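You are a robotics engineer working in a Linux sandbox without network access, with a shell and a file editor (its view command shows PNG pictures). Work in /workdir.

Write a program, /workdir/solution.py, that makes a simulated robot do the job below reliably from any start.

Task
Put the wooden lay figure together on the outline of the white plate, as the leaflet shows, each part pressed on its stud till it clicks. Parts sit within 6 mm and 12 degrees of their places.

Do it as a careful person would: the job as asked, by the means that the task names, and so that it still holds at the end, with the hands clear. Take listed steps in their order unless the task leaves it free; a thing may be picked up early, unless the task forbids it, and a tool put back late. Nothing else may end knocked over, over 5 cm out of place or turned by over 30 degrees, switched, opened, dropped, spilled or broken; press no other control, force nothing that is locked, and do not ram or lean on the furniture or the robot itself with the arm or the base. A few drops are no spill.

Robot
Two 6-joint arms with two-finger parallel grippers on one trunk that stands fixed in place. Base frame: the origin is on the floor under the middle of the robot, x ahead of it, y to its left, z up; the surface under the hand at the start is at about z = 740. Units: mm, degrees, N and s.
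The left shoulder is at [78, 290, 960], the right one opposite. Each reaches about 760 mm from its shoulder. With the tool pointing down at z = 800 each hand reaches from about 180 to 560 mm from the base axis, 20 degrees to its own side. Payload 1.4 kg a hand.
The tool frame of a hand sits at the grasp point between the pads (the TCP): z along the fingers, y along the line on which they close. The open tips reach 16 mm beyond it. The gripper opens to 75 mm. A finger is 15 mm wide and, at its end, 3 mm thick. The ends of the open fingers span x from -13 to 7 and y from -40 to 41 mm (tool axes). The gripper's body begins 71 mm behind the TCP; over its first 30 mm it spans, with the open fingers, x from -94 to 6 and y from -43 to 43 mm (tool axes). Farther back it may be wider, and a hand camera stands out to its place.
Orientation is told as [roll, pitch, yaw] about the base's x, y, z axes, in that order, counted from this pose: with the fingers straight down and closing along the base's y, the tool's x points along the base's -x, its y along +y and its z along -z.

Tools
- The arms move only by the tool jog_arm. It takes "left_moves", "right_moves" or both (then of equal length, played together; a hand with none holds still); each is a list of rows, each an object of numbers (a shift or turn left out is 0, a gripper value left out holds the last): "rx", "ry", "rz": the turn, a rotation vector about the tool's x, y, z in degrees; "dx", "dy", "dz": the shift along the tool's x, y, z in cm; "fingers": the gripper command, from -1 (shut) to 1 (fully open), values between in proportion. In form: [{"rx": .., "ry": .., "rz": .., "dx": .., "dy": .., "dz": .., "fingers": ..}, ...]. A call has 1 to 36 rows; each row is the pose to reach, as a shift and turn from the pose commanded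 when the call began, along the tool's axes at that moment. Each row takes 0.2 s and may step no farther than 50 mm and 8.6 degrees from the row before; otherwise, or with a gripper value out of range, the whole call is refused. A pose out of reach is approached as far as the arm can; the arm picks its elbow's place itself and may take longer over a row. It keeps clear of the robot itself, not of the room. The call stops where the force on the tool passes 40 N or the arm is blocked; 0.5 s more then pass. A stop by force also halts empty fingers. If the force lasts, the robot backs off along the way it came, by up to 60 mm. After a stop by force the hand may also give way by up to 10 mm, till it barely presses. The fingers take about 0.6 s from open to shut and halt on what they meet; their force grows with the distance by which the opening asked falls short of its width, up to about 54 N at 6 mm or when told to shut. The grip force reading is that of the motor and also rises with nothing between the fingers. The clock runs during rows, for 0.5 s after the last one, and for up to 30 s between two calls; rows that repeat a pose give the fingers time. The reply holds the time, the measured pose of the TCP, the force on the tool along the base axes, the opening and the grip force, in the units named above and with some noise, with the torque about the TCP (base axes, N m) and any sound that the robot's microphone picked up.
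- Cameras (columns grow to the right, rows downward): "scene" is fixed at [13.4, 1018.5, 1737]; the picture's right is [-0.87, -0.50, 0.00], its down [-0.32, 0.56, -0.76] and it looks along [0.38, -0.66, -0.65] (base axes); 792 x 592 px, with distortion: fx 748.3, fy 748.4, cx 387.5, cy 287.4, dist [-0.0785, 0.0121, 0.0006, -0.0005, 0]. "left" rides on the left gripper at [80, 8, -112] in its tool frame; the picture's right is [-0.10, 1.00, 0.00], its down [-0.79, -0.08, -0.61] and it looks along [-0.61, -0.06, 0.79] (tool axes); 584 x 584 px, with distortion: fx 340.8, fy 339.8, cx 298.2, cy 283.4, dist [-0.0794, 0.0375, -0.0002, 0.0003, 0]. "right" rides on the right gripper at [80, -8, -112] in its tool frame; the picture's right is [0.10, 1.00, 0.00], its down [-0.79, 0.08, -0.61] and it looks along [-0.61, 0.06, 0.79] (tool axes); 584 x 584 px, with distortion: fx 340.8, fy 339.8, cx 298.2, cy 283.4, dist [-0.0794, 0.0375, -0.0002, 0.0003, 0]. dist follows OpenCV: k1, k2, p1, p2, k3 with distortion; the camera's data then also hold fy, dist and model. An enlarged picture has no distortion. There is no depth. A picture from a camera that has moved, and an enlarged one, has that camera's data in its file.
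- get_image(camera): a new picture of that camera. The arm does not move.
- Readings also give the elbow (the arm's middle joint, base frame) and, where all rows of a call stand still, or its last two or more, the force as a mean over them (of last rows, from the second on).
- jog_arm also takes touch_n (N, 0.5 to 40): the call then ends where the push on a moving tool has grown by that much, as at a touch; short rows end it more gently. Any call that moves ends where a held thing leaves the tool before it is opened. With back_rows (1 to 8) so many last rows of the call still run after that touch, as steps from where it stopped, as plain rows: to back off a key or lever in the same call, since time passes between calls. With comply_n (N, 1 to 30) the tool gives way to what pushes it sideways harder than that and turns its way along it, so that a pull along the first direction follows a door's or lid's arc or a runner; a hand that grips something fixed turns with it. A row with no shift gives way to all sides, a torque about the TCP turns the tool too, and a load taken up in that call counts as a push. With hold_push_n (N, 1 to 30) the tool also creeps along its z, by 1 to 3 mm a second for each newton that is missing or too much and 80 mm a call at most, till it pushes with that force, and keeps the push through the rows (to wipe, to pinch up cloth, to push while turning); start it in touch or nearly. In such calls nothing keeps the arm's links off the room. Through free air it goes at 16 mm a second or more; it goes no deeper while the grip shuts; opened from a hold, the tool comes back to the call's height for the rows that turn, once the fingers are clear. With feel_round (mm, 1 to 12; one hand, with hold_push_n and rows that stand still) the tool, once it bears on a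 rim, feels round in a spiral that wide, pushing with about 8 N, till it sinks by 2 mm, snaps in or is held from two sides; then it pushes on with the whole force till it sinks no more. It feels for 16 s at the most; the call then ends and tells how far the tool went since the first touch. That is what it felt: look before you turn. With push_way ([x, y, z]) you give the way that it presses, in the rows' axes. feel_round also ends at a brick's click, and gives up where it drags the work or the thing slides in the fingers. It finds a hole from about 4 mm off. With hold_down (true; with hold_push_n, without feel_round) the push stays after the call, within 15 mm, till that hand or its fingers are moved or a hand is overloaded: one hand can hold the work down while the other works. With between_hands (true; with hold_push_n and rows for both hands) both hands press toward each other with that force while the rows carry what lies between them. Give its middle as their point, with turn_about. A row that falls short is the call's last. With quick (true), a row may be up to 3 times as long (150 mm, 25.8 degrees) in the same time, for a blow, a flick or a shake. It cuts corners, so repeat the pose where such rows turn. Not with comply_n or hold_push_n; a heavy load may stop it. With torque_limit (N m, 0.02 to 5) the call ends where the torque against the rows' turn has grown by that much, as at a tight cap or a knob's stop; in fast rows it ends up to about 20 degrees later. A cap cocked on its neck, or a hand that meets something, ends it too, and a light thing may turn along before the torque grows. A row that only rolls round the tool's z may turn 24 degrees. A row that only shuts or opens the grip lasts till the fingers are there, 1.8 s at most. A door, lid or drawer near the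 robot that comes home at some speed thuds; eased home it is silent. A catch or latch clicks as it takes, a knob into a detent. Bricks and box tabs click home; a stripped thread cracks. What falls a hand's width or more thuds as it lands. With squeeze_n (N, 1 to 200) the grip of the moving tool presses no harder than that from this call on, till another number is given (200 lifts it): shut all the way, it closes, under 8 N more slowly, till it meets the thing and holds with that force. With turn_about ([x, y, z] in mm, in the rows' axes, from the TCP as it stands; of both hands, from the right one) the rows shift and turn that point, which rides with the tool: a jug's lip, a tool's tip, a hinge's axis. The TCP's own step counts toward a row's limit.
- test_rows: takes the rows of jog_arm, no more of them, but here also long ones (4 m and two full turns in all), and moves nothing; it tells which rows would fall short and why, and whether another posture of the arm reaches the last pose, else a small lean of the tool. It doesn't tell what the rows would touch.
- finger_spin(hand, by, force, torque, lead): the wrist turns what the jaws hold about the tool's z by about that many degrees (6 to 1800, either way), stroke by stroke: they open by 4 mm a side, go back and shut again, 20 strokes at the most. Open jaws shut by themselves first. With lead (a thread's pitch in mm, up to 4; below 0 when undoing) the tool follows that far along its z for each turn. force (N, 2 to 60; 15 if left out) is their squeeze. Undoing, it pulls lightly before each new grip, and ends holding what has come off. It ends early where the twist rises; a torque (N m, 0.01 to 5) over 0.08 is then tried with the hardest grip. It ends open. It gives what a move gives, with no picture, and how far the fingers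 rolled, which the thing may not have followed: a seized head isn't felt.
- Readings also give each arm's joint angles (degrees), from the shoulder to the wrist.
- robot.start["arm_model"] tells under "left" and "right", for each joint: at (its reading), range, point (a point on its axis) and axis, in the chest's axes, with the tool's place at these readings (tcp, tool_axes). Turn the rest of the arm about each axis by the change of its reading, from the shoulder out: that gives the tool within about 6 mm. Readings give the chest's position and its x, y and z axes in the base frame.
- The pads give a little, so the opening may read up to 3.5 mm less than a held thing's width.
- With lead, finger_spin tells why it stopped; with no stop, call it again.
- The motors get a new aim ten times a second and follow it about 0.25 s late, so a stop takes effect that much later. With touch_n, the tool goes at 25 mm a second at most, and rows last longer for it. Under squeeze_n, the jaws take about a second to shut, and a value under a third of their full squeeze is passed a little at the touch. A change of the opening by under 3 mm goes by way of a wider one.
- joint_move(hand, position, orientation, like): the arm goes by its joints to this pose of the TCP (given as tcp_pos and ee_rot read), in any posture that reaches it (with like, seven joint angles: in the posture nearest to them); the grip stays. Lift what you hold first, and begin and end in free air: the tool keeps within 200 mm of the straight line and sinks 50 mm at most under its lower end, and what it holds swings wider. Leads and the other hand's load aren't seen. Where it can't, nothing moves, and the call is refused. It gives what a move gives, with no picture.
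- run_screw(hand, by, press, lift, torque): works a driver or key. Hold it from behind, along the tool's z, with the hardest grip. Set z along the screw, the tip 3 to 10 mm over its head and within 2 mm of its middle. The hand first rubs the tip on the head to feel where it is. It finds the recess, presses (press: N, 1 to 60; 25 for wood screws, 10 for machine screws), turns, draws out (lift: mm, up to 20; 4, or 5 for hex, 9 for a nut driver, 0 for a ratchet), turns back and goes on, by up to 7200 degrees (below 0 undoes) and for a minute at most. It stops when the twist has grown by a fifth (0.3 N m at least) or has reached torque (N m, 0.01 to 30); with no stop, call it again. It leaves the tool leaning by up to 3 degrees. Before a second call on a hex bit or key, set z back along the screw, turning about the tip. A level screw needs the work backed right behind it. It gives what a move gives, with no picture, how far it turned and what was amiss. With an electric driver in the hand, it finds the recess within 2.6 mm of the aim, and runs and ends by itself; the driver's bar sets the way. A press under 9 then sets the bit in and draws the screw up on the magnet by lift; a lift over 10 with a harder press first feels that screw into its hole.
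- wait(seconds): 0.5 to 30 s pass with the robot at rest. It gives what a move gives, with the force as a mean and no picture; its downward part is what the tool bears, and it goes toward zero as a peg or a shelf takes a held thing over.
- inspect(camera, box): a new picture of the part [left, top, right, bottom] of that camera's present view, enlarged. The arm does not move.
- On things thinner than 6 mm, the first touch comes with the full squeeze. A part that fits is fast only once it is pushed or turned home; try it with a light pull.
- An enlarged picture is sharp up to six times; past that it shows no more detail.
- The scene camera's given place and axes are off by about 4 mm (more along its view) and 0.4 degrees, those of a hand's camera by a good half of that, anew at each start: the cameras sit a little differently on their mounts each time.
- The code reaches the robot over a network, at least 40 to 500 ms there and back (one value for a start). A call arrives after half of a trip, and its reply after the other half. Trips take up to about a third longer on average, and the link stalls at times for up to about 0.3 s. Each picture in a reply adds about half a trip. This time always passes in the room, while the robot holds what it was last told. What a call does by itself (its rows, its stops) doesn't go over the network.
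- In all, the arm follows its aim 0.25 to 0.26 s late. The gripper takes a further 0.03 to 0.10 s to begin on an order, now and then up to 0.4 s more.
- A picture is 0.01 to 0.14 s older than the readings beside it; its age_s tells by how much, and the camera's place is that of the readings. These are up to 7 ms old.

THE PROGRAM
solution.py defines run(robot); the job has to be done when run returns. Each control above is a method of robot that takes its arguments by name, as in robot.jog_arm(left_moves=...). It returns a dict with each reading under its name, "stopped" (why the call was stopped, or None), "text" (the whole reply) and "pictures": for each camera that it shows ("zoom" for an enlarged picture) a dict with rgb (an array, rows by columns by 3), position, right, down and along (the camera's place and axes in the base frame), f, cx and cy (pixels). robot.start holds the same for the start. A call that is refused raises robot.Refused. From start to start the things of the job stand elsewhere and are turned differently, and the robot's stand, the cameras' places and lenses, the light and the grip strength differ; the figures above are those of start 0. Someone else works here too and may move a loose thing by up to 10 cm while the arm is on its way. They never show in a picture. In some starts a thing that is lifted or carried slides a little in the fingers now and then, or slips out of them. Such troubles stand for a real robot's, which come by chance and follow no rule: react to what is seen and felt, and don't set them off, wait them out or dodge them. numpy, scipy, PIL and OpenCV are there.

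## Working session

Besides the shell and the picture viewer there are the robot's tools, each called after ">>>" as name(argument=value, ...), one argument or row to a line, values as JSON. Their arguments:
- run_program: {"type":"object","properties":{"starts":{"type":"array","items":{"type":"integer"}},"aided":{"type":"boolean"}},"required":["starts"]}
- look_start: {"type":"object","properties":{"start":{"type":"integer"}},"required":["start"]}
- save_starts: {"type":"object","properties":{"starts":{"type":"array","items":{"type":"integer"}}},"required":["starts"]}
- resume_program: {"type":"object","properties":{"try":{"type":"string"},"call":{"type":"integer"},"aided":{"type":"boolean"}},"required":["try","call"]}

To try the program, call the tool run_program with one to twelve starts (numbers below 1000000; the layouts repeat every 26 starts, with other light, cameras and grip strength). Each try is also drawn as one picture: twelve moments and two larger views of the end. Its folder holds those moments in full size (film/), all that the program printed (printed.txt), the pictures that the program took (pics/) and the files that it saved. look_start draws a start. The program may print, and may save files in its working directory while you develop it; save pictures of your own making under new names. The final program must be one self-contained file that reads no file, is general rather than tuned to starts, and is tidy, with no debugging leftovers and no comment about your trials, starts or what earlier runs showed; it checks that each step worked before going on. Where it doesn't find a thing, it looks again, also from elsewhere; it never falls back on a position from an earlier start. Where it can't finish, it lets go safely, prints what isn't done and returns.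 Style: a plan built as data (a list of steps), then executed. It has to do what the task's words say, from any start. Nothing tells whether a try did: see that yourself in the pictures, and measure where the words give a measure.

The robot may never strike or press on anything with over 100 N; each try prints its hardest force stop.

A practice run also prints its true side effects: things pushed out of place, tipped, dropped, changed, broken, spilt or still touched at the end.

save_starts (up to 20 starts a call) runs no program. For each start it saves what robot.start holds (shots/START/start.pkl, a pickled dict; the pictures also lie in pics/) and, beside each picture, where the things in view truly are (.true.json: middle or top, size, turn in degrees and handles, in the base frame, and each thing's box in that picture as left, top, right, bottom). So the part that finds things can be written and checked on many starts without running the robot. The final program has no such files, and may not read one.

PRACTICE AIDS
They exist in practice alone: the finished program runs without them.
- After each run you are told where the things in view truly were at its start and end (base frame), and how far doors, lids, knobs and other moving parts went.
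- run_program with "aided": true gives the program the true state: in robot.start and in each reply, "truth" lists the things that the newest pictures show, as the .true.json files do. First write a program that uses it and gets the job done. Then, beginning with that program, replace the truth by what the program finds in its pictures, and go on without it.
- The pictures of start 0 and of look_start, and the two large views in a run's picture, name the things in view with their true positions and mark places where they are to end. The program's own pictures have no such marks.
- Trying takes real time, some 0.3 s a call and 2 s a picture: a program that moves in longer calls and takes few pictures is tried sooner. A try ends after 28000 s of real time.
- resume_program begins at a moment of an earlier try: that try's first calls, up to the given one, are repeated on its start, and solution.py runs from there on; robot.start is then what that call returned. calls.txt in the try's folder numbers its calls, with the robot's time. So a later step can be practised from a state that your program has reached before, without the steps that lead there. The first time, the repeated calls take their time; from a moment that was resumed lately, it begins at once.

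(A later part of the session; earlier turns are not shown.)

```bash
cd /workdir && cat src/a_geometry.py src/b_kit.py src/c_arm.py
```

```text
"""Puts the wooden lay figure together on its plate.

Every part is found by fitting its solid model to the pictures.  The hand camera then tells where the held
part's eye lies against the stud, and the arm is corrected till the two agree before it presses.
Lengths are in mm and angles in degrees; poses are 4 x 4 matrices in the base frame unless said otherwise.
"""
import re
from contextlib import suppress
from dataclasses import dataclass, replace
from functools import cached_property, lru_cache
from itertools import product

import cv2
import numpy as np
from numpy.linalg import inv, norm
from scipy.optimize import linear_sum_assignment
from scipy.spatial import ConvexHull
from scipy.spatial.transform import Rotation

cv2.setNumThreads(1)

# ------------------------------------------------------------------------------------------------ geometry

X, Y, Z = np.eye(3)
HERE = np.eye(4)


def unit(v):
    v = np.asarray(v, float)
    return v / np.maximum(norm(v, axis=-1, keepdims=True), 1e-12)


def turn(vector):
    """Rotation matrix of a rotation vector."""
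    return Rotation.from_rotvec(vector, degrees=True).as_matrix()


def turn_of(R):
    return Rotation.from_matrix(R).as_rotvec(degrees=True)


def turn_between(a, b):
    axis = np.cross(a, b)
    return turn(unit(axis) * np.degrees(np.arctan2(norm(axis), np.dot(a, b))))


def pose(R=None, p=(0, 0, 0)):
    R, p = np.eye(3) if R is None else np.asarray(R), np.asarray(p, float)
    T = np.zeros(np.broadcast_shapes(R.shape[:-2], p.shape[:-1]) + (4, 4))
    T[..., :3, :3], T[..., :3, 3], T[..., 3, 3] = R, p, 1
    return T


def apply(T, points):
    points = np.asarray(points, float)
    if points.ndim == 1:
        return T[..., :3, :3] @ points + T[..., :3, 3]
    return points @ np.swapaxes(T[..., :3, :3], -1, -2) + T[..., None, :3, 3]


def shifted(T, by):
    return pose(p=by) @ T


def turned_about(point, R):
    return pose(R, point - R @ point)


def heading(T):
    return np.degrees(np.arctan2(T[..., 1, 0], T[..., 0, 0]))


def tilt(T):
    return np.degrees(np.arccos(np.clip(T[..., 2, 2], -1, 1)))


def wrapped(angle):
    return (angle + 180) % 360 - 180


def blend(A, B, t):
    return pose(turn(t * turn_of(B[:3, :3] @ A[:3, :3].T)) @ A[:3, :3], A[:3, 3] + t * (B[:3, 3] - A[:3, 3]))


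def gap(A, B):
    """Distance and angle between two poses."""
    return norm(A[:3, 3] - B[:3, 3]), norm(turn_of(A[:3, :3].T @ B[:3, :3]))


# ------------------------------------------------------------------------------------------------- the kit

LUG_RADIUS, LUG_TOP, EYE_BOTTOM, EYE_TOP, HOLE_RADIUS = 8.0, 7.5, 7.7, 15.5, 3.25
STUD_RADIUS, STUD_TOP, PLATE_STUD_TOP, BODY_START = 2.95, 15.0, 17.0, 9.5
PLATE_CORNERS = np.array([[-226, -95.6], [243.8, -95.6], [243.8, 99], [-226, 99]])
PELVIS_PLAN = np.array([[-20, 17], [-20, -17], [6, -27], [15, -24], [15, 24], [6, 27]])

# Bodies: half widths at nine even stations; height at the start, the highest point and the end; the share of
# the height up to which the sides stand upright.
BODIES = {
    "waist": ([11, 12, 12.7, 13, 13, 13, 12.7, 12, 11], (17.6, 19, 17.6), .48),
    "chest": ([14, 17.1, 20, 22.8, 25, 26.3, 26.9, 26.7, 26], (18, 22, 20), .5),
    "neck": ([7.4, 7.2, 7.05, 7, 7, 7, 7.05, 7.2, 7.4], (17, 17, 17), .47),
    "head": ([7, 10.5, 12.9, 14.3, 14.9, 14.7, 13.9, 11.4, 7.2], (18, 22, 18), .44),
    "thigh": ([9.5, 11.1, 11.9, 11.8, 11.5, 10.8, 10, 9.1, 8], (18, 20, 16.8), .51),
    "shin": ([8.1, 9.4, 10, 9.8, 9.5, 8.8, 8, 7.2, 6.45], (16.7, 18, 15.6), .52),
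    "foot": ([7, 7.85, 8.45, 8.8, 8.95, 8.7, 7.9, 6.4, 4.1], (15.2, 16, 14), .58),
    "upper arm": ([8, 8.8, 9.3, 9.45, 9.35, 9.1, 8.75, 8.15, 7.5], (16.7, 18, 16.2), .52),
    "forearm": ([7.05, 7.85, 8.35, 8.45, 8.15, 7.65, 7.2, 6.6, 6], (15.8, 17, 14.9), .59),
    "hand": ([6, 7, 7.75, 8, 8, 8, 7.75, 7, 6], (14, 16, 14), .59),
    "bag": ([12, 12.95, 13.9, 14.75, 15.6, 16.3, 16.9, 17.5, 18], (14.8, 16, 16), .65),
}

# The leaflet, step by step: the part, what it is pressed onto, where its eye and its far end lie on the outline
# (origin at the plate's stud, x towards the feet), and where its own studs stand.
LEAFLET = [
    ("wooden pelvis", None, (0, 0), (25, 0), [(-30, 0), (25, -18), (25, 18)]),
    ("wooden waist", "wooden pelvis", (-30, 0), (-66, 2), [(-66, 2)]),
    ("wooden chest", "wooden waist", (-66, 2), (-130, 3), [(-130, 3), (-112, -36), (-112, 41)]),
    ("wooden neck", "wooden chest", (-130, 3), (-160, 1), [(-160, 1)]),
    ("wooden head", "wooden neck", (-160, 1), (-207, -2), []),
    ("dark thigh", "wooden pelvis", (25, 18), (103, 44), [(103, 44)]),
    ("pale thigh", "wooden pelvis", (25, -18), (106, -31), [(106, -31)]),
    ("dark shin", "dark thigh", (103, 44), (184, 34), [(184, 34)]),
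    ("pale shin", "pale thigh", (106, -31), (188, -36), [(188, -36)]),
    ("dark foot", "dark shin", (184, 34), (222, 45), []),
    ("pale foot", "pale shin", (188, -36), (225, -50), []),
    ("dark upper arm", "wooden chest", (-112, 41), (-64, 80), [(-64, 80)]),
    ("pale upper arm", "wooden chest", (-112, -36), (-62, -72), [(-62, -72)]),
    ("dark forearm", "dark upper arm", (-64, 80), (-13, 62), [(-13, 62)]),
    ("pale forearm", "pale upper arm", (-62, -72), (-8, -68), [(-8, -68)]),
    ("dark hand", "dark forearm", (-13, 62), (23, 72), []),
    ("pale hand", "pale forearm", (-8, -68), (34, -68), [(34, -68)]),
    ("red bag", "pale hand", (34, -68), (73, -68), []),
]

RIM, CREASE, LINE, BORDER = range(4)  # kinds of contour: against the background, within a part, printed, the plate's edge


def ring(centre, radius, z, n=28):
    a = np.arange(n) * 2 * np.pi / n
    return np.c_[centre[0] + radius * np.cos(a), centre[1] + radius * np.sin(a), np.full(n, z)]


def prism(plan, z0, z1):
    return np.array([[*p[:2], z] for p in plan for z in (z0, z1)], float)


def bar(a, b, z0, z1):
    side = 5 * np.cross(Z, unit([*(b - a)[:2], 0]))[:2]
    return prism([a[:2] + side, a[:2] - side, b[:2] + side, b[:2] - side], z0, z1)


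def stud(at, bottom, top):
    return np.vstack([ring(at, STUD_RADIUS, bottom, 12), ring(at, STUD_RADIUS, top - 2.5, 12), ring(at, 1.45, top, 12)])


def along(polygon, step):
    """Evenly spaced points and tangents round a closed polygon."""
    points, tangents = [], []
    for a, b in zip(polygon, np.roll(polygon, -1, 0)):
        n = max(1, round(norm(b - a) / step))
        points.append(a + np.outer((np.arange(n) + .5) / n, b - a))
        tangents.append(np.tile(unit(b - a), (n, 1)))
    return np.vstack(points), np.vstack(tangents)


class Solid:
    """A convex piece."""

    def __init__(self, points):
        self.hull = ConvexHull(points)
        self.points = self.hull.points[self.hull.vertices]
        self.planes = np.unique(self.hull.equations.round(3), axis=0)
        self.centre = (self.points.min(0) + self.points.max(0)) / 2
        self.radius = norm(self.points - self.centre, axis=1).max()

    def depth(self, points):
        """How far outside the points lie (below 0: inside)."""
        return (points @ self.planes[:, :3].T + self.planes[:, 3]).max(-1)

    def crossed(self, points, eye, grow):
        """Which lines of sight meet the piece: in front of their point, and anywhere."""
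        front, anywhere = np.zeros((2, len(points)), bool)
        rays = eye - points
        off = norm(np.cross(self.centre - points, rays), axis=1) / norm(rays, axis=1)
        k = np.flatnonzero(off < self.radius + grow + .1)
        if len(k):
            start = points[k] @ self.planes[:, :3].T + self.planes[:, 3]
            rate = rays[k] @ self.planes[:, :3].T + 1e-9
            t = (grow - start) / rate
            enter, leave = np.where(rate < 0, t, -9).max(1), np.where(rate > 0, t, 9).min(1)
            anywhere[k] = enter < leave
            front[k] = anywhere[k] & (leave > 0) & (enter < 1) | (start.max(1) < .1)
        return front, anywhere

    def skin(self, density=3):
        """Points strewn over the surface, so many to the square mm."""
        a, b, c = np.moveaxis(self.hull.points[self.hull.simplices], 1, 0)
        k = np.repeat(np.arange(len(a)), np.ceil(density * norm(np.cross(b - a, c - a), axis=1) / 2).astype(int))
        weights = np.random.default_rng(0).dirichlet([1, 1, 1], len(k)).T[..., None]
        return np.vstack([self.points, weights[0] * a[k] + weights[1] * b[k] + weights[2] * c[k]])

    def edges(self, step):
        """Rows of point, tangent, the normals of the two faces and length along the piece's edges."""
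        hull, rows = self.hull, []
        normals = hull.equations[:, :3]
        for face, (corners, neighbours) in enumerate(zip(hull.simplices, hull.neighbors)):
            for k, other in enumerate(neighbours):
                if other > face and normals[face] @ normals[other] < .99999:
                    a, b = hull.points[corners[k - 1]], hull.points[corners[k - 2]]
                    length = norm(b - a)
                    n = max(1, round(length / step))
                    rest = [*((b - a) / length), *normals[face], *normals[other], length / n]
                    rows += [[*(a + (i + .5) / n * (b - a)), *rest] for i in range(n)]
        return np.array(rows)


@dataclass
class Contour:
    points: np.ndarray
    normals: np.ndarray  # across both the edge and the line of sight, outwards
    kinds: np.ndarray
    lengths: np.ndarray

    def __getitem__(self, k):
        return Contour(self.points[k], self.normals[k], self.kinds[k], self.lengths[k])

    def moved(self, T):
        return Contour(apply(T, self.points), self.normals @ T[:3, :3].T, self.kinds, self.lengths)

    @staticmethod
    def of(points, tangents, outwards, kinds, lengths, eye):
        normals = unit(np.cross(tangents, eye - points))
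        normals *= np.where((normals * outwards).sum(1) < 0, -1, 1)[:, None]
        return Contour(points, normals, kinds, lengths)

    @staticmethod
    def joined(contours):
        return Contour(*(np.concatenate(field) for field in zip(*(vars(c).values() for c in contours))))


class Shape:
    """Convex pieces, with the rims of a hole through them at the given heights."""

    def __init__(self, pieces, hole=()):
        self.solids = [Solid(p) for p in pieces]
        self.corners = np.vstack([s.points for s in self.solids])
        self.middle = (self.corners.min(0) + self.corners.max(0)) / 2
        self.radius = norm(self.corners - self.middle, axis=1).max()
        edges = [s.edges(1.0) for s in self.solids]
        owners = [np.full(len(e), i) for i, e in enumerate(edges)]
        for z, up in zip(hole, (-Z, Z)):
            points, tangents = along(ring((0, 0), HOLE_RADIUS, z, 20), 9)
            edges.append(np.c_[points, tangents, np.tile([*up, *up, 1.5], (len(points), 1))])
            owners.append(np.full(len(points), -1))
        self.edge, self.owner = np.vstack(edges), np.concatenate(owners)
        self.sharp = ((self.edge[:, 6:9] * self.edge[:, 9:12]).sum(1) < .6) | (self.owner < 0)

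    @cached_property
    def skin(self):
        return np.vstack([s.skin() for s in self.solids])

    def pieces(self, T, grow=0.):
        return [apply(T, s.points + grow * unit(s.points - s.centre) if grow else s.points) for s in self.solids]

    def hides(self, points, eye, grow):
        hidden = np.zeros(len(points), bool)
        rays = eye - points
        k = np.flatnonzero(norm(np.cross(self.middle - points, rays), axis=1) < (self.radius + grow) * norm(rays, axis=1))
        if len(k):
            for solid in self.solids:
                hidden[k] |= solid.crossed(points[k], eye, grow)[0]
        return hidden

    def contour(self, eye):
        rays = eye - self.edge[:, :3]
        first, second = (self.edge[:, 6:9] * rays).sum(1) > 0, (self.edge[:, 9:12] * rays).sum(1) > 0
        k = np.flatnonzero((first != second) | (self.sharp & first & second))
        edge, owner, rim = self.edge[k], self.owner[k], (first != second)[k]
        seen = np.ones(len(k), bool)
        for i, solid in enumerate(self.solids):
            others = np.flatnonzero((owner != i) & seen)
            lifted = edge[others, :3] + .2 * edge[others, 6:9] * (owner[others, None] < 0)
            front, anywhere = solid.crossed(lifted, eye, -.05)
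            seen[others[front]] = False
            rim[others[anywhere]] = False
        edge = edge[seen]
        return Contour.of(edge[:, :3], edge[:, 3:6], edge[:, 6:9] + edge[:, 9:12], np.where(rim[seen], RIM, CREASE),
                          edge[:, 12], eye)


class Part(Shape):
    """A part in its own frame: the origin under its eye, x along it, z up."""

    def __init__(self, name, parent, eye, end, studs):
        self.name, self.parent = name, parent
        shade, self.kind = name.split(" ", 1)
        self.colour = "pale" if shade == "wooden" else shade
        way = np.subtract(end, eye)
        self.length = norm(way)
        self.seat = pose(turn(Z * np.degrees(np.arctan2(way[1], way[0]))), [*eye, 0])
        self.studs = [apply(inv(self.seat), [*s, 0]) for s in studs]
        if self.kind == "pelvis":
            self.plan, hole = PELVIS_PLAN, (0, 20)
            top = self.plan.mean(0) + .8 * (self.plan - self.plan.mean(0))
            pieces = [np.vstack([prism(self.plan, 0, 15.2), prism(top, 20, 20)])]
        else:
            widths, heights, upright = BODIES[self.kind]
            xs = np.linspace(BODY_START, self.length - (BODY_START if studs else 0), 9)
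            self.plan = np.vstack([np.c_[xs, np.negative(widths)], np.c_[xs, widths][::-1]])
            hole = EYE_BOTTOM, EYE_TOP
            pieces = [self.body(xs, np.array(widths), heights, upright),
                      prism(ring((0, 0), LUG_RADIUS, 0), EYE_BOTTOM, EYE_TOP), bar(4 * X, 11.5 * X, EYE_BOTTOM, EYE_TOP)]
        for at in self.studs:
            inwards = -np.sign(at[1]) * Y if abs(at[1]) > 30 else -np.sign(at[0]) * X
            pieces += [prism(ring(at, LUG_RADIUS, 0), 0, LUG_TOP), stud(at, LUG_TOP, STUD_TOP),
                       bar(at, at + 16 * inwards, 0, LUG_TOP)]
        super().__init__(pieces, hole)

    @staticmethod
    def body(xs, widths, heights, upright):
        peak = widths.argmax()
        ends = np.where(np.arange(9) < peak, 0, -1)
        swell = (widths - widths[ends]) / np.maximum(widths[peak] - widths[ends], 1e-6)
        low = np.array(heights)[ends]
        arc, sections = np.linspace(0, np.pi, 11), []
        for x, w, h in zip(xs, widths, low + swell.clip(0, 1) * (heights[1] - low)):
            dome = h * (upright + (1 - upright) * np.sin(arc))
            sections += [np.c_[np.full(11, x), w * np.cos(arc), dome], [[x, w, 0], [x, -w, 0]]]
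        return np.vstack(sections)


class Plate(Shape):
    """The white plate: its printed outline, its edges and its stud."""

    def __init__(self, parts):
        super().__init__([stud((0, 0), 0, PLATE_STUD_TOP)])
        self.figures = [apply(p.seat, np.c_[p.plan, np.zeros(len(p.plan))]) for p in parts]
        self.figures += [ring(p.seat[:2, 3], 7.92, 0, 36) for p in parts]
        lines = [along(f, 1.5) for f in self.figures]
        border = along(np.c_[PLATE_CORNERS, np.zeros(4)], 3)
        self.points, self.tangents = (np.vstack(x) for x in zip(*lines, border))
        self.kinds = np.where(np.arange(len(self.points)) < len(self.points) - len(border[0]), LINE, BORDER)

    def contour(self, eye):
        return Contour.of(self.points, self.tangents, np.cross(self.tangents, Z), self.kinds,
                          np.full(len(self.points), 1.5), eye)


PARTS = {row[0]: Part(*row) for row in LEAFLET}
PLATE = Plate(PARTS.values())


# ------------------------------------------------------------------------------------- the arms and grippers

SIDE = {"left": 1, "right": -1}
DOWN = np.diag([-1., 1, -1])  # the tool's axes at roll, pitch and yaw 0
UPPER_ARM, FOREARM, ELBOW_OFFSET, WRIST_LINK, HAND_LENGTH, HAND_OFFSET = 264.04, 252.21, 13.76, 74.05, 166.28, 44.0
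JOINT_RANGE = np.array([[-148, 68], [-88, 118], [2, 175], [-88, 88], [2, 178], [-118, 118]])  # the first ends at the trunk
FULL_STRETCH = 512.5  # from shoulder to wrist, with the elbow still safely bent
FULL_OPENING, FINGER_TIP = 75.0, 16.0


def joints_for(hand, T):
    """Joint angles and the stretch from shoulder to wrist for tool poses."""
    s, x, z = SIDE[hand], T[..., :3, 0], T[..., :3, 2]
    wrist = T[..., :3, 3] - HAND_LENGTH * z - HAND_OFFSET * x - [60, 300 * s, 960]
    bearing = np.arctan2(wrist[..., 1], wrist[..., 0])
    out = np.stack([np.cos(bearing), np.sin(bearing), 0 * bearing], -1)
    pitch = np.arctan2((z * out).sum(-1), z[..., 2]) % (2 * np.pi)
    r = np.hypot(wrist[..., 0], wrist[..., 1]) - 20 - WRIST_LINK * np.sin(pitch)
    h = wrist[..., 2] - WRIST_LINK * np.cos(pitch)
    stretch = np.hypot(r, h)
    bend = np.arccos(np.clip((stretch ** 2 - UPPER_ARM ** 2 - FOREARM ** 2) / (2 * UPPER_ARM * FOREARM), -1, 1))
    lift = np.arctan2(r, h) - np.arctan2(FOREARM * np.sin(bend), UPPER_ARM + FOREARM * np.cos(bend))
    swing = np.arcsin(np.clip((z * np.cross(Z, out)).sum(-1), -1, 1))
    x0 = np.cos(pitch)[..., None] * out - np.sin(pitch)[..., None] * Z
    roll = np.arctan2((x * np.cross(z, x0)).sum(-1), (x * x0).sum(-1))
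    q = np.degrees(np.stack([-s * bearing, lift, bend, pitch - lift - bend, s * swing, -s * roll], -1))
    return q + [0, 0, ELBOW_OFFSET, -ELBOW_OFFSET, 90, 0], stretch


def tool_for(hand, q):
    s = SIDE[hand]
    R = turn(-s * q[0] * Z)
    p = np.array([60, 300 * s, 960]) + 20 * R[:, 0]
    for angle, length in ((q[1], UPPER_ARM), (q[2] - ELBOW_OFFSET, FOREARM), (q[3] + ELBOW_OFFSET, WRIST_LINK)):
        R = R @ turn(angle * Y)
        p = p + length * R[:, 2]
    R = R @ turn(-s * (q[4] - 90) * X) @ turn(-s * q[5] * Z)
    return pose(R, p + HAND_LENGTH * R[:, 2] + HAND_OFFSET * R[:, 0])


def drawn_in(hand, T):
    """Tool poses, moved towards the shoulder where they would overstretch the arm."""
    q, stretch = joints_for(hand, T)
    return shifted(T, -(stretch - FULL_STRETCH).clip(0)[:, None] * (turn(np.outer(-SIDE[hand] * q[:, 0], Z)) @ X))


def off_trunk(hand, T):
    """How far the camera and the wrist keep from the robot's own trunk and shoulder, for tool poses."""
    camera, wrist = apply(T, [92, 0, -120]), apply(T, [-41, 0, -60])
    return np.min([(camera[..., ::2] - [172, 877]).max(-1), (wrist[..., ::2] - [229, 916]).max(-1),
                   norm(camera[..., :2] - [60, 300 * SIDE[hand]], axis=-1) - 61], axis=0)


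def read_tool(reading, hand):
    R = Rotation.from_euler("xyz", reading[hand + "_ee_rot"], degrees=True).as_matrix() @ DOWN
    return pose(R, reading[hand + "_tcp_pos"])


# A finger in sections: z, x from and to, and the inner and outer face counted from the pad.
FINGER = np.array([[16, -4, 6.5, 0, 2.8], [-12, -31, 6.5, .3, 7.5], [-36, -56, 6.5, .8, 16.5], [-54, -94, 6.5, 1, 23.5],
                   [-72, -96, 6.5, 1, 25]])


def finger_piece(opening, side, sections):
    return np.array([[x, side * (opening / 2 + y), z] for z, x0, x1, y0, y1 in sections for x in (x0, x1) for y in (y0, y1)])


@lru_cache(maxsize=None)
def gripper_shape(opening):
    fingers = [finger_piece(opening, side, sections) for side in (-1, 1) for sections in (FINGER[:2], FINGER[1:])]
    return Shape([prism([(-96, -46), (-96, 46), (8, -46), (8, 46)], -101, -66)] + fingers)


def finger_tips(opening):
    """The ends of the fingers, with only their outline against the background to go by."""
    tips = Shape([finger_piece(opening, side, FINGER[:2]) for side in (-1, 1)])
    free = tips.edge[:, 2] > FINGER[1, 0] + .5
    tips.edge, tips.owner, tips.sharp = tips.edge[free], tips.owner[free], np.zeros(free.sum(), bool)
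    return tips


@lru_cache(maxsize=None)
def gripper_points(opening):
    """Points along the edges of the fingers, and with some room to spare round the gripper's body and camera."""
    z = np.r_[16:-12:-2.5, -12:-70:-5]
    x0, x1, y0, y1 = (np.interp(-z, -FINGER[:, 0], FINGER[:, i]) for i in (1, 2, 3, 4))
    spare = np.interp(-z, [0, 60], [0, 4])
    edges = [np.c_[x, side * (opening / 2 + y), z] for side in (-1, 1) for x in (x0 - spare, x1 + spare) for y in (y0, y1 + spare)]
    tips = [[1.2, side * (opening / 2 + y), FINGER_TIP] for side in (-1, 1) for y in FINGER[0, 3:]]
    body = along(np.array([[-100, -49, -64], [10, -49, -64], [10, 49, -64], [-100, 49, -64.]]), 10)[0]
    camera = [[x, y, z] for x, z in ((62, -96), (94, -100), (108, -118), (84, -140)) for y in (-30, -10, 10, 30)]
    wrist = [[x, y, z] for x in (-50, 90) for y in (-48, 0, 48) for z in (-135, -200)]
    return np.vstack(edges + [tips, body, camera, wrist])


def outside_gripper(points, opening):
    """How far the nearest of each set of points keeps from the gripper, its camera and its wrist."""
    rear = Solid(prism([(-100, -49), (-100, 49), (105, -49), (105, 49)], -200, -88))
    return np.min([solid.depth(points).min(-1) for solid in [rear, *gripper_shape(opening).solids]], axis=0)
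```

```bash
cd /workdir && cat src/k_job.py
```

```text
# ---------------------------------------------------------------------------------------------------- the job

WORK_DISTANCE, LONGEST_PULL = 462., 180.  # where the plate's stud is best for the arms; what still leaves it well on the board
NEAR_ENOUGH = np.array([5., 10.])  # of a part's place and its heading, with some to spare
WEAK_JOINTS = {"waist": 1., "chest": .7, "neck": .08, "head": .06, "pelvis": .06}  # how readily they pop open under strain
PRESS_OPENING = 7.  # the fingertips then stand on an eye, to both sides of its hole
FAILED_RECKONING = ValueError, IndexError, cv2.error  # what a fit or a plan with nothing to go by ends in


def lineage(name):
    """The part, the one that it is pressed onto, and so on down to the plate."""
    return [name, *lineage(PARTS[name].parent)] if name else []


def marks(name, T):
    """The eye and the middle of a part."""
    return apply(T, [[0, 0, 0], PARTS[name].middle * [1, 1, 0]])


class Job(Hands):
    def __init__(self, robot):
        super().__init__(robot)
        self.snaps_before = {}  # for each part, how many snaps had been heard when it was set on its stud

    def look_at_seat(self, arm, name):
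        """Measures the held part against the figure; tells whether it showed, and whether the figure did."""
        view, sharp = self.look_at_load(arm, [apply(self.plate @ self.seat_of(name), ring((0, 0), 30, 8))], 40)
        return sharp, self.sight_plate(arm, view, 4)

    def seating(self, name):
        """The cost of seating the load as it is held, the roll to do it at, how far short to let go and how far to open."""
        held = Grasps.held(self.load, (2, 3, 3.5))
        costs, rolls, openings = held.rate_seat(self.busy, self.plate @ self.seat_of(name), self.relief(), .5)
        k = (costs + 2 * held.cost).argmin()
        return costs[k], rolls[k], held.cost[k], openings[k]

    def thread(self, name):
        """Slips the held part's eye over its stud, to just short of its seat; gives the opening to let go with, or None."""
        arm, part = self.busy, PARTS[name]
        rise, mouth = (STUD_TOP - EYE_BOTTOM, EYE_BOTTOM * Z) if part.parent else (PLATE_STUD_TOP, 0 * Z)

        def seat():
            return self.plate @ self.seat_of(name) @ seat_roll(roll)

        def miss(height):
            return apply(seat(), mouth) + height * Z - apply(self.load.at(arm), mouth)

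        cost, roll = self.seating(name)[:2]
        if not np.isfinite(cost):
            return None
        view = self.carry(arm, seat(), rise + 24)
        if not self.sight_plate(arm, view, 10, 1.5):
            self.find_plate_again(arm)
            view = self.carry(arm, seat(), rise + 24)
        if part.parent:
            self.refit_placed(view, part.parent, .04)
        unclear = 0
        for _ in range(4):
            cost, roll, short, opening = self.seating(name)
            if not np.isfinite(cost):
                break
            arm.line(*(shifted(seat() @ self.load.tool, (rise + above) * Z) for above in (8, 4)), pace=7)
            for k, within in enumerate((.35, .45, .5, .55, .65, .8)):
                sharp, sighted = self.look_at_seat(arm, name)
                unclear += not sharp
                target, point = shifted(seat() @ self.load.tool, (rise + 2) * Z), apply(inv(self.load.tool), mouth)
                if unclear > 2 or sharp and (sighted or k) and arm.settle(target, within, point, 0):
                    break
                arm.settle(target, .6, point, 1 if k else 2) if norm(miss(rise + 2)[:2]) > .6 else arm.settle(target, 0, point, 1)
            if unclear > 2:
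                break
            arm.nudge(miss(short)[2] * Z, pace=1.5)
            self.look_at_seat(arm, name)
            if -miss(0)[2] < rise - 2.6 and norm(miss(0)[:2]) < 2.5 or self.clicked(name):
                return opening
            arm.nudge(miss(rise + 12)[2] * Z)
        return None

    def insert(self, name):
        """Sets the held part on its stud and lets go, or else puts it down again."""
        arm, part = self.busy, PARTS[name]
        self.snaps_before[name] = self.sounds.count("snap")
        opening = self.thread(name)
        if opening is None:
            self.misses.append((name, self.load.tool))
            self.put_down()
            return self.measure_figure(lineage(part.parent)[:1])
        seat = self.plate @ self.seat_of(name)
        self.let_go(arm, opening, level_pose(*seat[:3, 3], heading(self.load.at(arm))))
        view = arm.look_at(apply(seat, part.corners), 70)
        self.sight_plate(arm, view, 4, .5)
        self.placed[name] = inv(self.plate) @ self.loose.pop(name)
        if self.refit_placed(view, name) and gap(self.placed[name], self.seat_of(name))[0] < 2.2 or self.clicked(name):
            return
        del self.placed[name]
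        self.search(name, apply(seat, part.middle))
        if (np.array(gap(self.loose[name], self.plate @ self.seat_of(name))) < [3, 20]).all():
            self.placed[name] = level_pose(*self.seat_of(name)[:3, 3], heading(inv(self.plate) @ self.loose.pop(name)))

    def move_limb(self, name, T):
        """Notes a new pose for a part of the figure; the parts that are on it go along."""
        change = T @ inv(self.placed[name])
        for other in self.placed:
            if name in lineage(other):
                self.placed[other] = change @ self.placed[other]

    def refit_placed(self, view, name, play=.5):
        """Measures where a part of the figure lies, its eye having that much play, and tells whether it shows there."""
        part, T = PARTS[name], self.plate @ self.placed[name]
        options = dict(pivot=np.zeros(3), others=self.things(name))
        fit = view.fit([(part, HERE)], T, (.3, .3, 4, play, play, .1), (12, 8, 6, 4, 3, 2, 2), **options)
        if fit.share < .6 and fit.seen > 60:
            fit = max(fit, view.search([(part, HERE)], T, (2, 2, 10, 4 * play, 4 * play, 1), 40, .6, **options), key=lambda f: f.share)
        if fit.share < .48 or fit.seen < 100:
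            return False
        T = inv(self.plate) @ fit.T
        T = level_pose(*T[:2, 3], 0, heading(T))
        if norm(apply(T, part.length * X) - apply(self.placed[name], part.length * X)) > 1.5:
            self.move_limb(name, T)
        self.placed[name] = T
        return True

    def clicked(self, name):
        return self.sounds.count("snap") > self.snaps_before[name]

    def open_joints(self):
        """How many of the figure's joints aren't fast, going by their sounds."""
        return len(self.placed) - self.sounds.count("snap") + self.sounds.count("pop")

    def press(self, name, force):
        """Presses a part down at its eye with the fingertips, till it clicks or bears that force; tells whether it is down."""
        part, relief, T = PARTS[name], self.relief(), self.plate @ self.placed[name]
        top = part.skin[norm(part.skin[:, :2], axis=1) < 3, 2].max()
        tips = np.array([T @ pinch(top * Z, yaw, lean, .3) for yaw in range(0, 360, 15) for lean in LEANS])
        cost = 12 * (1 - tips[:, 2, 2] ** 2) + ROOM_COST[relief.room(apply(shifted(tips, 2.5 * Z), gripper_points(PRESS_OPENING)))] / 2
        costs = [cost + reach_cost(arm.slack(tips) - 2) + (3 - np.einsum("nij,ij->n", tips[:, :3, :3], arm.tool[:3, :3])) / 4
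                 + 1.5 * (arm is not self.busy) for arm in self.arms]
        a, k = np.unravel_index(np.argmin(costs), np.shape(costs))
        arm, grasp = self.arms[a], inv(T) @ tips[k]
        self.travel(arm, shifted(tips[k], 22 * Z), PRESS_OPENING)
        self.sight_plate(arm, arm.look_at(apply(T, ring((0, 0), 60, 0)), 20), 6, .5)
        target = self.plate @ self.placed[name] @ grasp
        arm.line(shifted(target, 9 * Z), shifted(target, 5 * Z), pace=7)
        arm.settle(shifted(target, 5 * Z), 1, FINGER_TIP * Z, 2)
        snaps, free = self.sounds.count("snap"), arm.force[2]
        for step in (target[2, 3] - arm.tool[2, 3] - 1.5, -2, -2, -2, -2, -3, -3, -3):
            if not arm.nudge(step * Z, pace=2) or self.sounds.count("snap") > snaps or arm.force[2] - free > force:
                break
        down = abs(arm.tool[2, 3] - target[2, 3]) < 4
        arm.jog([shifted(arm.read, rise * Z) for rise in (6, 14, 26, 40, 48, 48)], FULL_OPENING, after=4)
        self.sounds += ["pop"] * -self.open_joints()  # a click too many tells of a pop that went unheard
        view = arm.look_at(apply(T, part.corners), 70)
        self.sight_plate(arm, view, 4, .5)
        self.refit_placed(view, name)
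        return down

    def fasten(self, strained=None):
        """Presses the joints that are likeliest to have popped open, till as many have clicked again.

        Once each joint has borne two presses since it was last strained, the missing clicks have gone unheard.
        """
        weakness = {name: WEAK_JOINTS.get(PARTS[name].kind, .02) for name in self.placed}
        doubts, borne = {name: weak + 1.5 * (name == strained) for name, weak in weakness.items()}, dict.fromkeys(weakness, 0)
        proud = 0
        for _ in range(120):
            doubtful = [name for name in doubts if borne[name] < 2]
            if not doubtful:
                self.sounds += ["snap"] * self.open_joints()
            if self.open_joints() <= 0:
                return
            name, pops = max(doubtful, key=doubts.get), self.sounds.count("pop")
            down = self.press(name, 14 if borne[name] else 9)
            borne[name], proud = borne[name] + down, proud + (not down)
            if proud > 8:
                break
            doubts[name] *= .15
            if self.sounds.count("pop") > pops:
                for other, weak in weakness.items():
                    doubts[other] += weak * (.2 if other == name else 1) + .5 * (other == PARTS[name].parent)
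                    if weak > .5 or other in lineage(name)[:2]:
                        borne[other] = 0
        raise Setback("a joint that popped open doesn't click again")

    def off_outline(self, name):
        """How far a part is from its place, and by what angle."""
        part, T = PARTS[name], self.placed[name]
        return np.array([norm(marks(name, T) - marks(name, part.seat), axis=1).max(), gap(T, part.seat)[1]])

    def measure_figure(self, names):
        """Looks at parts of the figure from above and gives those that don't show in their places."""
        unseen = list(names)
        for x in (20, -130, 150):
            below = [n for n in unseen if abs(apply(self.placed[n], PARTS[n].middle)[0] - x) < 85]
            if below:
                arm = self.view_from_above(apply(self.plate, x * X), 270, row=165)
                view = arm.look_at(apply(self.plate, prism([(x - 110, -105), (x + 110, 105), (x - 110, 105), (x + 110, -105)], 0, 0)), 0)
                self.sight_plate(arm, view, 8, 1, bare_first=True)
                unseen = [n for n in unseen if not (n in below and self.refit_placed(view, n))]
        return unseen

    def best_turn(self, name):
        """The joint whose turning does most to bring a part and those that go along to their places, and the angle."""
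        options = []
        for joint in lineage(name):
            limb, eye = [n for n in self.placed if joint in lineage(n)], self.placed[joint][:3, 3]
            now = np.vstack([marks(n, self.placed[n]) for n in limb]) - eye
            due = np.vstack([marks(n, PARTS[n].seat) for n in limb]) - eye
            angle = np.degrees(np.arctan2(np.cross(now, due)[:, 2].sum(), (now * due).sum()))
            options.append((norm(now - due) ** 2 - norm(now @ turn(angle * Z).T - due) ** 2, joint, angle))
        return max(options)[1:]

    def turn_joint(self, joint, angle):
        """Swings a part of the figure about its eye, with all that is on it."""
        handle = "wooden chest" if PARTS[joint].kind == "waist" and "wooden chest" in self.placed else joint
        T, grasps = self.plate @ self.placed[handle], grasps_of(PARTS[handle])
        costs, openings = self.grasp_costs(handle, grasps, T)
        lever = norm(apply(self.placed[handle], grasps.T[:, :3, 3])[:, :2] - self.placed[joint][:2, 3], axis=1)
        a, k = np.unravel_index((costs + 20 * np.isinf(grasps.seat_cost) - lever / 15).argmin(), costs.shape)
        if not np.isfinite(costs[a, k]):
            raise Setback(f"there is no way to grasp the {handle}")
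        arm = self.arms[a]
        self.travel(arm, shifted(T @ grasps.T[k], HOVER * Z), openings[a, k])
        self.sight_plate(arm, arm.look_at(apply(T, PARTS[handle].corners), 70), 6, .5)
        self.close_on(arm, handle, self.plate @ self.placed[handle], grasps[k], openings[a, k])
        eye, start, stiff = apply(self.plate, self.placed[joint][:3, 3]), arm.tool, self.open_joints() <= 0

        def swing(to):
            goal = turned_about(eye, turn(to * Z)) @ start
            for _ in range(3):
                miss = twist_between(arm.tool, goal) * [0, 0, 1, 1, 1, 0]
                if norm(miss[3:]) < .5 and abs(miss[2]) < .5 or not arm.jog(steps(arm.read, twisted(arm.read, miss), 1.5)):
                    break

        for beyond in (0, 3, 6):  # a joint that is fast springs back unless it has given way
            swing(angle + beyond * np.sign(angle))
            if not stiff or self.open_joints() > 0:
                break
        swing(angle)
        arm.grip(openings[a, k])
        arm.nudge(38 * Z, pace=12)
        self.move_limb(joint, turned_about(self.placed[joint][:3, 3], turn(angle * Z)) @ self.placed[joint])
        view = arm.look_at(apply(T, PARTS[handle].corners), 70)
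        self.sight_plate(arm, view, 4, .5)
        self.refit_placed(view, joint)

    def straighten(self, strained=None):
        """Makes all joints fast, beginning with a strained one, and turns back what has come off the outline.

        Gives the parts that don't show in their places.
        """
        for _ in range(8):
            self.fasten(strained)
            unseen = self.measure_figure(self.placed)
            name = max(self.placed, key=lambda n: (self.off_outline(n) / NEAR_ENOUGH).max())
            if (self.off_outline(name) < NEAR_ENOUGH).all() and self.open_joints() <= 0:
                return unseen
            strained, angle = self.best_turn(name)
            self.turn_joint(strained, angle)
        raise Setback("the figure doesn't stay on its outline")

    def find_plate_again(self, arm):
        for distance, reach in ((230, 20), (400, 110)):
            self.view_from_above(self.plate[:3, 3], distance, arm, 170)
            view = arm.look(np.array([.1, 0, .9, .8]) * arm.lens[2])
            if self.load:
                self.refit_load(arm, view)
            if self.sight_plate(arm, view, reach, reach / 3):
                return
        raise Setback("the plate is not where it was")

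    def work_place(self):
        frame = self.bench.frame
        return shifted(frame, -X * np.clip(frame[0, 3] - WORK_DISTANCE, 0, LONGEST_PULL))

    def in_the_way(self):
        later = self.work_place()
        return [name for name, T in self.loose.items() if min(
            self.bench.outside(apply(T, PARTS[name].corners), plate)[1].min() for plate in (blend(self.plate, later, .5), later)) < 10]

    # --------------------------------------------------------------------------------------------------- steps

    def look_round(self):
        self.find_plate()
        for arm in self.arms:
            self.calibrate(arm)
        self.survey()
        for name in PARTS:
            if name not in self.loose:
                with suppress(Setback):  # it may come to light when other parts have been taken away
                    self.search(name, self.plate[:3, 3])

    def clear_the_way(self):
        """Moves the parts that lie between the plate and its work place."""
        later = self.work_place()
        for _ in range(2 * len(PARTS)):
            if gap(later, self.plate)[0] < 15 or not self.in_the_way():
                return
            self.pick(self.in_the_way()[0], later)
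            self.put_down(later)

    def pull_plate(self):
        """Draws the plate towards the robot by its stud."""
        later = self.work_place()
        grasps = Grasps.at(PLATE, [((0, 0, 5), yaw, 2 * STUD_RADIUS, 0, 0) for yaw in range(0, 180, 15)])
        for _ in range(3):
            if gap(later, self.plate)[0] < 15:
                return
            relief = relief_of(self.bench, self.plate, self.things())
            costs = [grasps.cost + grasps.rate(arm, self.plate, relief)[0] + reach_cost(arm.slack(later @ grasps.T)) for arm in self.arms]
            a, k = np.unravel_index(np.argmin(costs), np.shape(costs))
            arm = self.arms[a]
            self.travel(arm, shifted(self.plate @ grasps.T[k], HOVER * Z), 25)
            if self.sight_plate(arm, arm.look_at(apply(self.plate, ring((0, 0), 70, 0)), 20), 10, 1):
                self.close_on(arm, "plate", self.plate, grasps[k], 25)
                start, way = arm.tool, later[:3, 3] - self.plate[:3, 3]
                for share in np.linspace(0, 1, int(norm(way) / 50) + 2)[1:]:
                    if not arm.line(shifted(start, share * way), pace=10):
                        break
                self.belief.place_plate(shifted(self.plate, arm.tool[:3, 3] - start[:3, 3]), 5)
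                arm.grip(25)
                arm.nudge(45 * Z)
            self.find_plate_again(arm)
        raise Setback("the plate doesn't come closer")

    def assemble(self, name):
        """Puts a part on its stud and presses it home."""
        pops = self.sounds.count("pop")
        for _ in range(8):
            if name not in self.placed:
                self.clear_seat(name)
                direct = self.pick(name)
                self.insert(name) if direct or self.seating(name)[0] < 6 else self.put_down()
            if name in self.placed and self.press_home(name):
                break
        else:
            raise Setback(f"the {name} doesn't go on its stud")
        if self.sounds.count("pop") > pops or self.open_joints() > 0 or (self.off_outline(name) > NEAR_ENOUGH).any():
            self.straighten(PARTS[name].parent)

    def clear_seat(self, name):
        """Moves the loose parts that lie where the named one is to go."""
        outline = apply(self.plate @ self.seat_of(name), PARTS[name].corners[::3])[:, None, :2]
        for other, T in list(self.loose.items()):
            if other != name and norm(outline - apply(T, PARTS[other].corners[::3])[:, :2], axis=2).min() < 14:
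                self.pick(other, self.plate)
                self.put_down(self.plate)

    def press_home(self, name):
        """Lines up a part that has been set on its stud and presses till it clicks.

        One that stays silent counts as loose again, unless it is right down and no look-alike: then it may have clicked unheard.
        """
        down = False
        for _ in range(2):
            angle = wrapped(heading(self.seat_of(name)) - heading(self.placed[name]))
            if not self.clicked(name) and abs(angle) > min(5, np.degrees(2.5 / PARTS[name].length)):
                self.turn_joint(name, angle)
            if not self.clicked(name):
                down = self.press(name, 16)
        if not self.clicked(name):
            T = self.placed.pop(name)
            self.identify(apply(self.plate @ T, PARTS[name].middle), 0)
            if down and name in self.loose and gap(T, self.seat_of(name))[0] < 2.2 and gap(self.loose[name], self.plate @ T)[0] < 4:
                self.placed[name] = T
                del self.loose[name]
        return name in self.placed

    def check_figure(self):
        if unseen := self.straighten():
            raise Setback(f"the {unseen[0]} doesn't show in its place")

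    def push_plate_back(self):
        """Pushes the plate's near edge with the ends of the open fingers till it lies where it did."""
        home = self.bench.frame if self.bench else self.plate
        near = -np.sign(home[0, 1])
        edge = [PLATE_CORNERS[:, 0].mean(), PLATE_CORNERS[1 + (near > 0), 1] + 3 * near, -4.3]
        pushes = np.array([pinch(edge, -90 * near, lean) for lean in (20, 30, 35, 40, 45)])
        befores = shifted(pushes, 10 * near * Y)
        for _ in range(5):
            if gap(home, self.plate)[0] < 15:
                return
            costs = [reach_cost(arm.slack(self.plate @ befores)) + reach_cost(arm.slack(home @ pushes)) + [20, 9, 5, 2, 0]
                     for arm in self.arms]  # the flatter the fingers lie, the less their tips dip under the load
            a, k = np.unravel_index(np.argmin(costs), np.shape(costs))
            arm, push, before = self.arms[a], pushes[k], befores[k]
            self.travel(arm, shifted(self.plate @ before, 40 * Z), FULL_OPENING)
            self.sight_plate(arm, arm.look(), 8, 1)
            arm.line(self.plate @ before, pace=10)
            arm.settle(self.plate @ before, 1, FINGER_TIP * Z, 3)
            start, sounds = self.plate, len(self.sounds)
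            for share in np.linspace(0, 1, int(gap(start, home)[0] / 16) + 2):
                target = blend(start, home, share) @ push
                moved = arm.line(target, pace=6)
                miss = apply(target, FINGER_TIP * Z) - apply(arm.tool, FINGER_TIP * Z)
                if not moved or norm(miss) > 11 or abs(miss[2]) > 3.3 or len(self.sounds) > sounds:
                    break  # the fingers have caught on the board, or are about to ride up on the plate
            self.belief.place_plate(arm.tool @ inv(push), 5)
            arm.line(arm.tool @ inv(push) @ before, shifted(arm.tool @ inv(push) @ before, 50 * Z))
            self.find_plate_again(arm)
        raise Setback("the plate doesn't go back")

    def secure_figure(self):
        """Mends the figure if a joint has popped open since it was checked."""
        if self.open_joints() > 0:
            self.check_figure()

    def withdraw(self):
        """Takes the hands clear of the work."""
        if self.busy:
            self.park(self.busy)

    def attempt(self, step, *arguments):
        """Carries out a step, starting afresh with empty hands after a setback; gives what stood in its way, if anything."""
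        setbacks = []
        while len(setbacks) < 20 and not any(setbacks.count(s) > 5 for s in setbacks):
            try:
                self.free_hands()
                getattr(self, step)(*arguments)
                return None
            except (Setback, self.robot.Refused, *FAILED_RECKONING) as setback:
                setbacks.append(str(setback))
        return setbacks[-1]


# A step is a method of Job and its arguments.  The closing steps are taken even where the figure can't be finished.
BUILDING = [("look_round",), ("clear_the_way",), ("pull_plate",), *(("assemble", name) for name in PARTS),
            ("check_figure",), ("push_plate_back",), ("secure_figure",)]
CLOSING = [("push_plate_back",), ("withdraw",)]


def run(robot):
    job = Job(robot)
    for k, step in enumerate(BUILDING):
        if trouble := job.attempt(*step):
            print(f"Not done, because {trouble}:", ", ".join(" ".join(left) for left in BUILDING[k:]))
            break
    for step in CLOSING:
        if trouble := job.attempt(*step):
            print(f"Not done, because {trouble}:", *step)
    print(f"{len(job.placed)} of {len(PARTS)} parts are on their studs; {max(job.open_joints(), 0)} of them didn't click.")
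```

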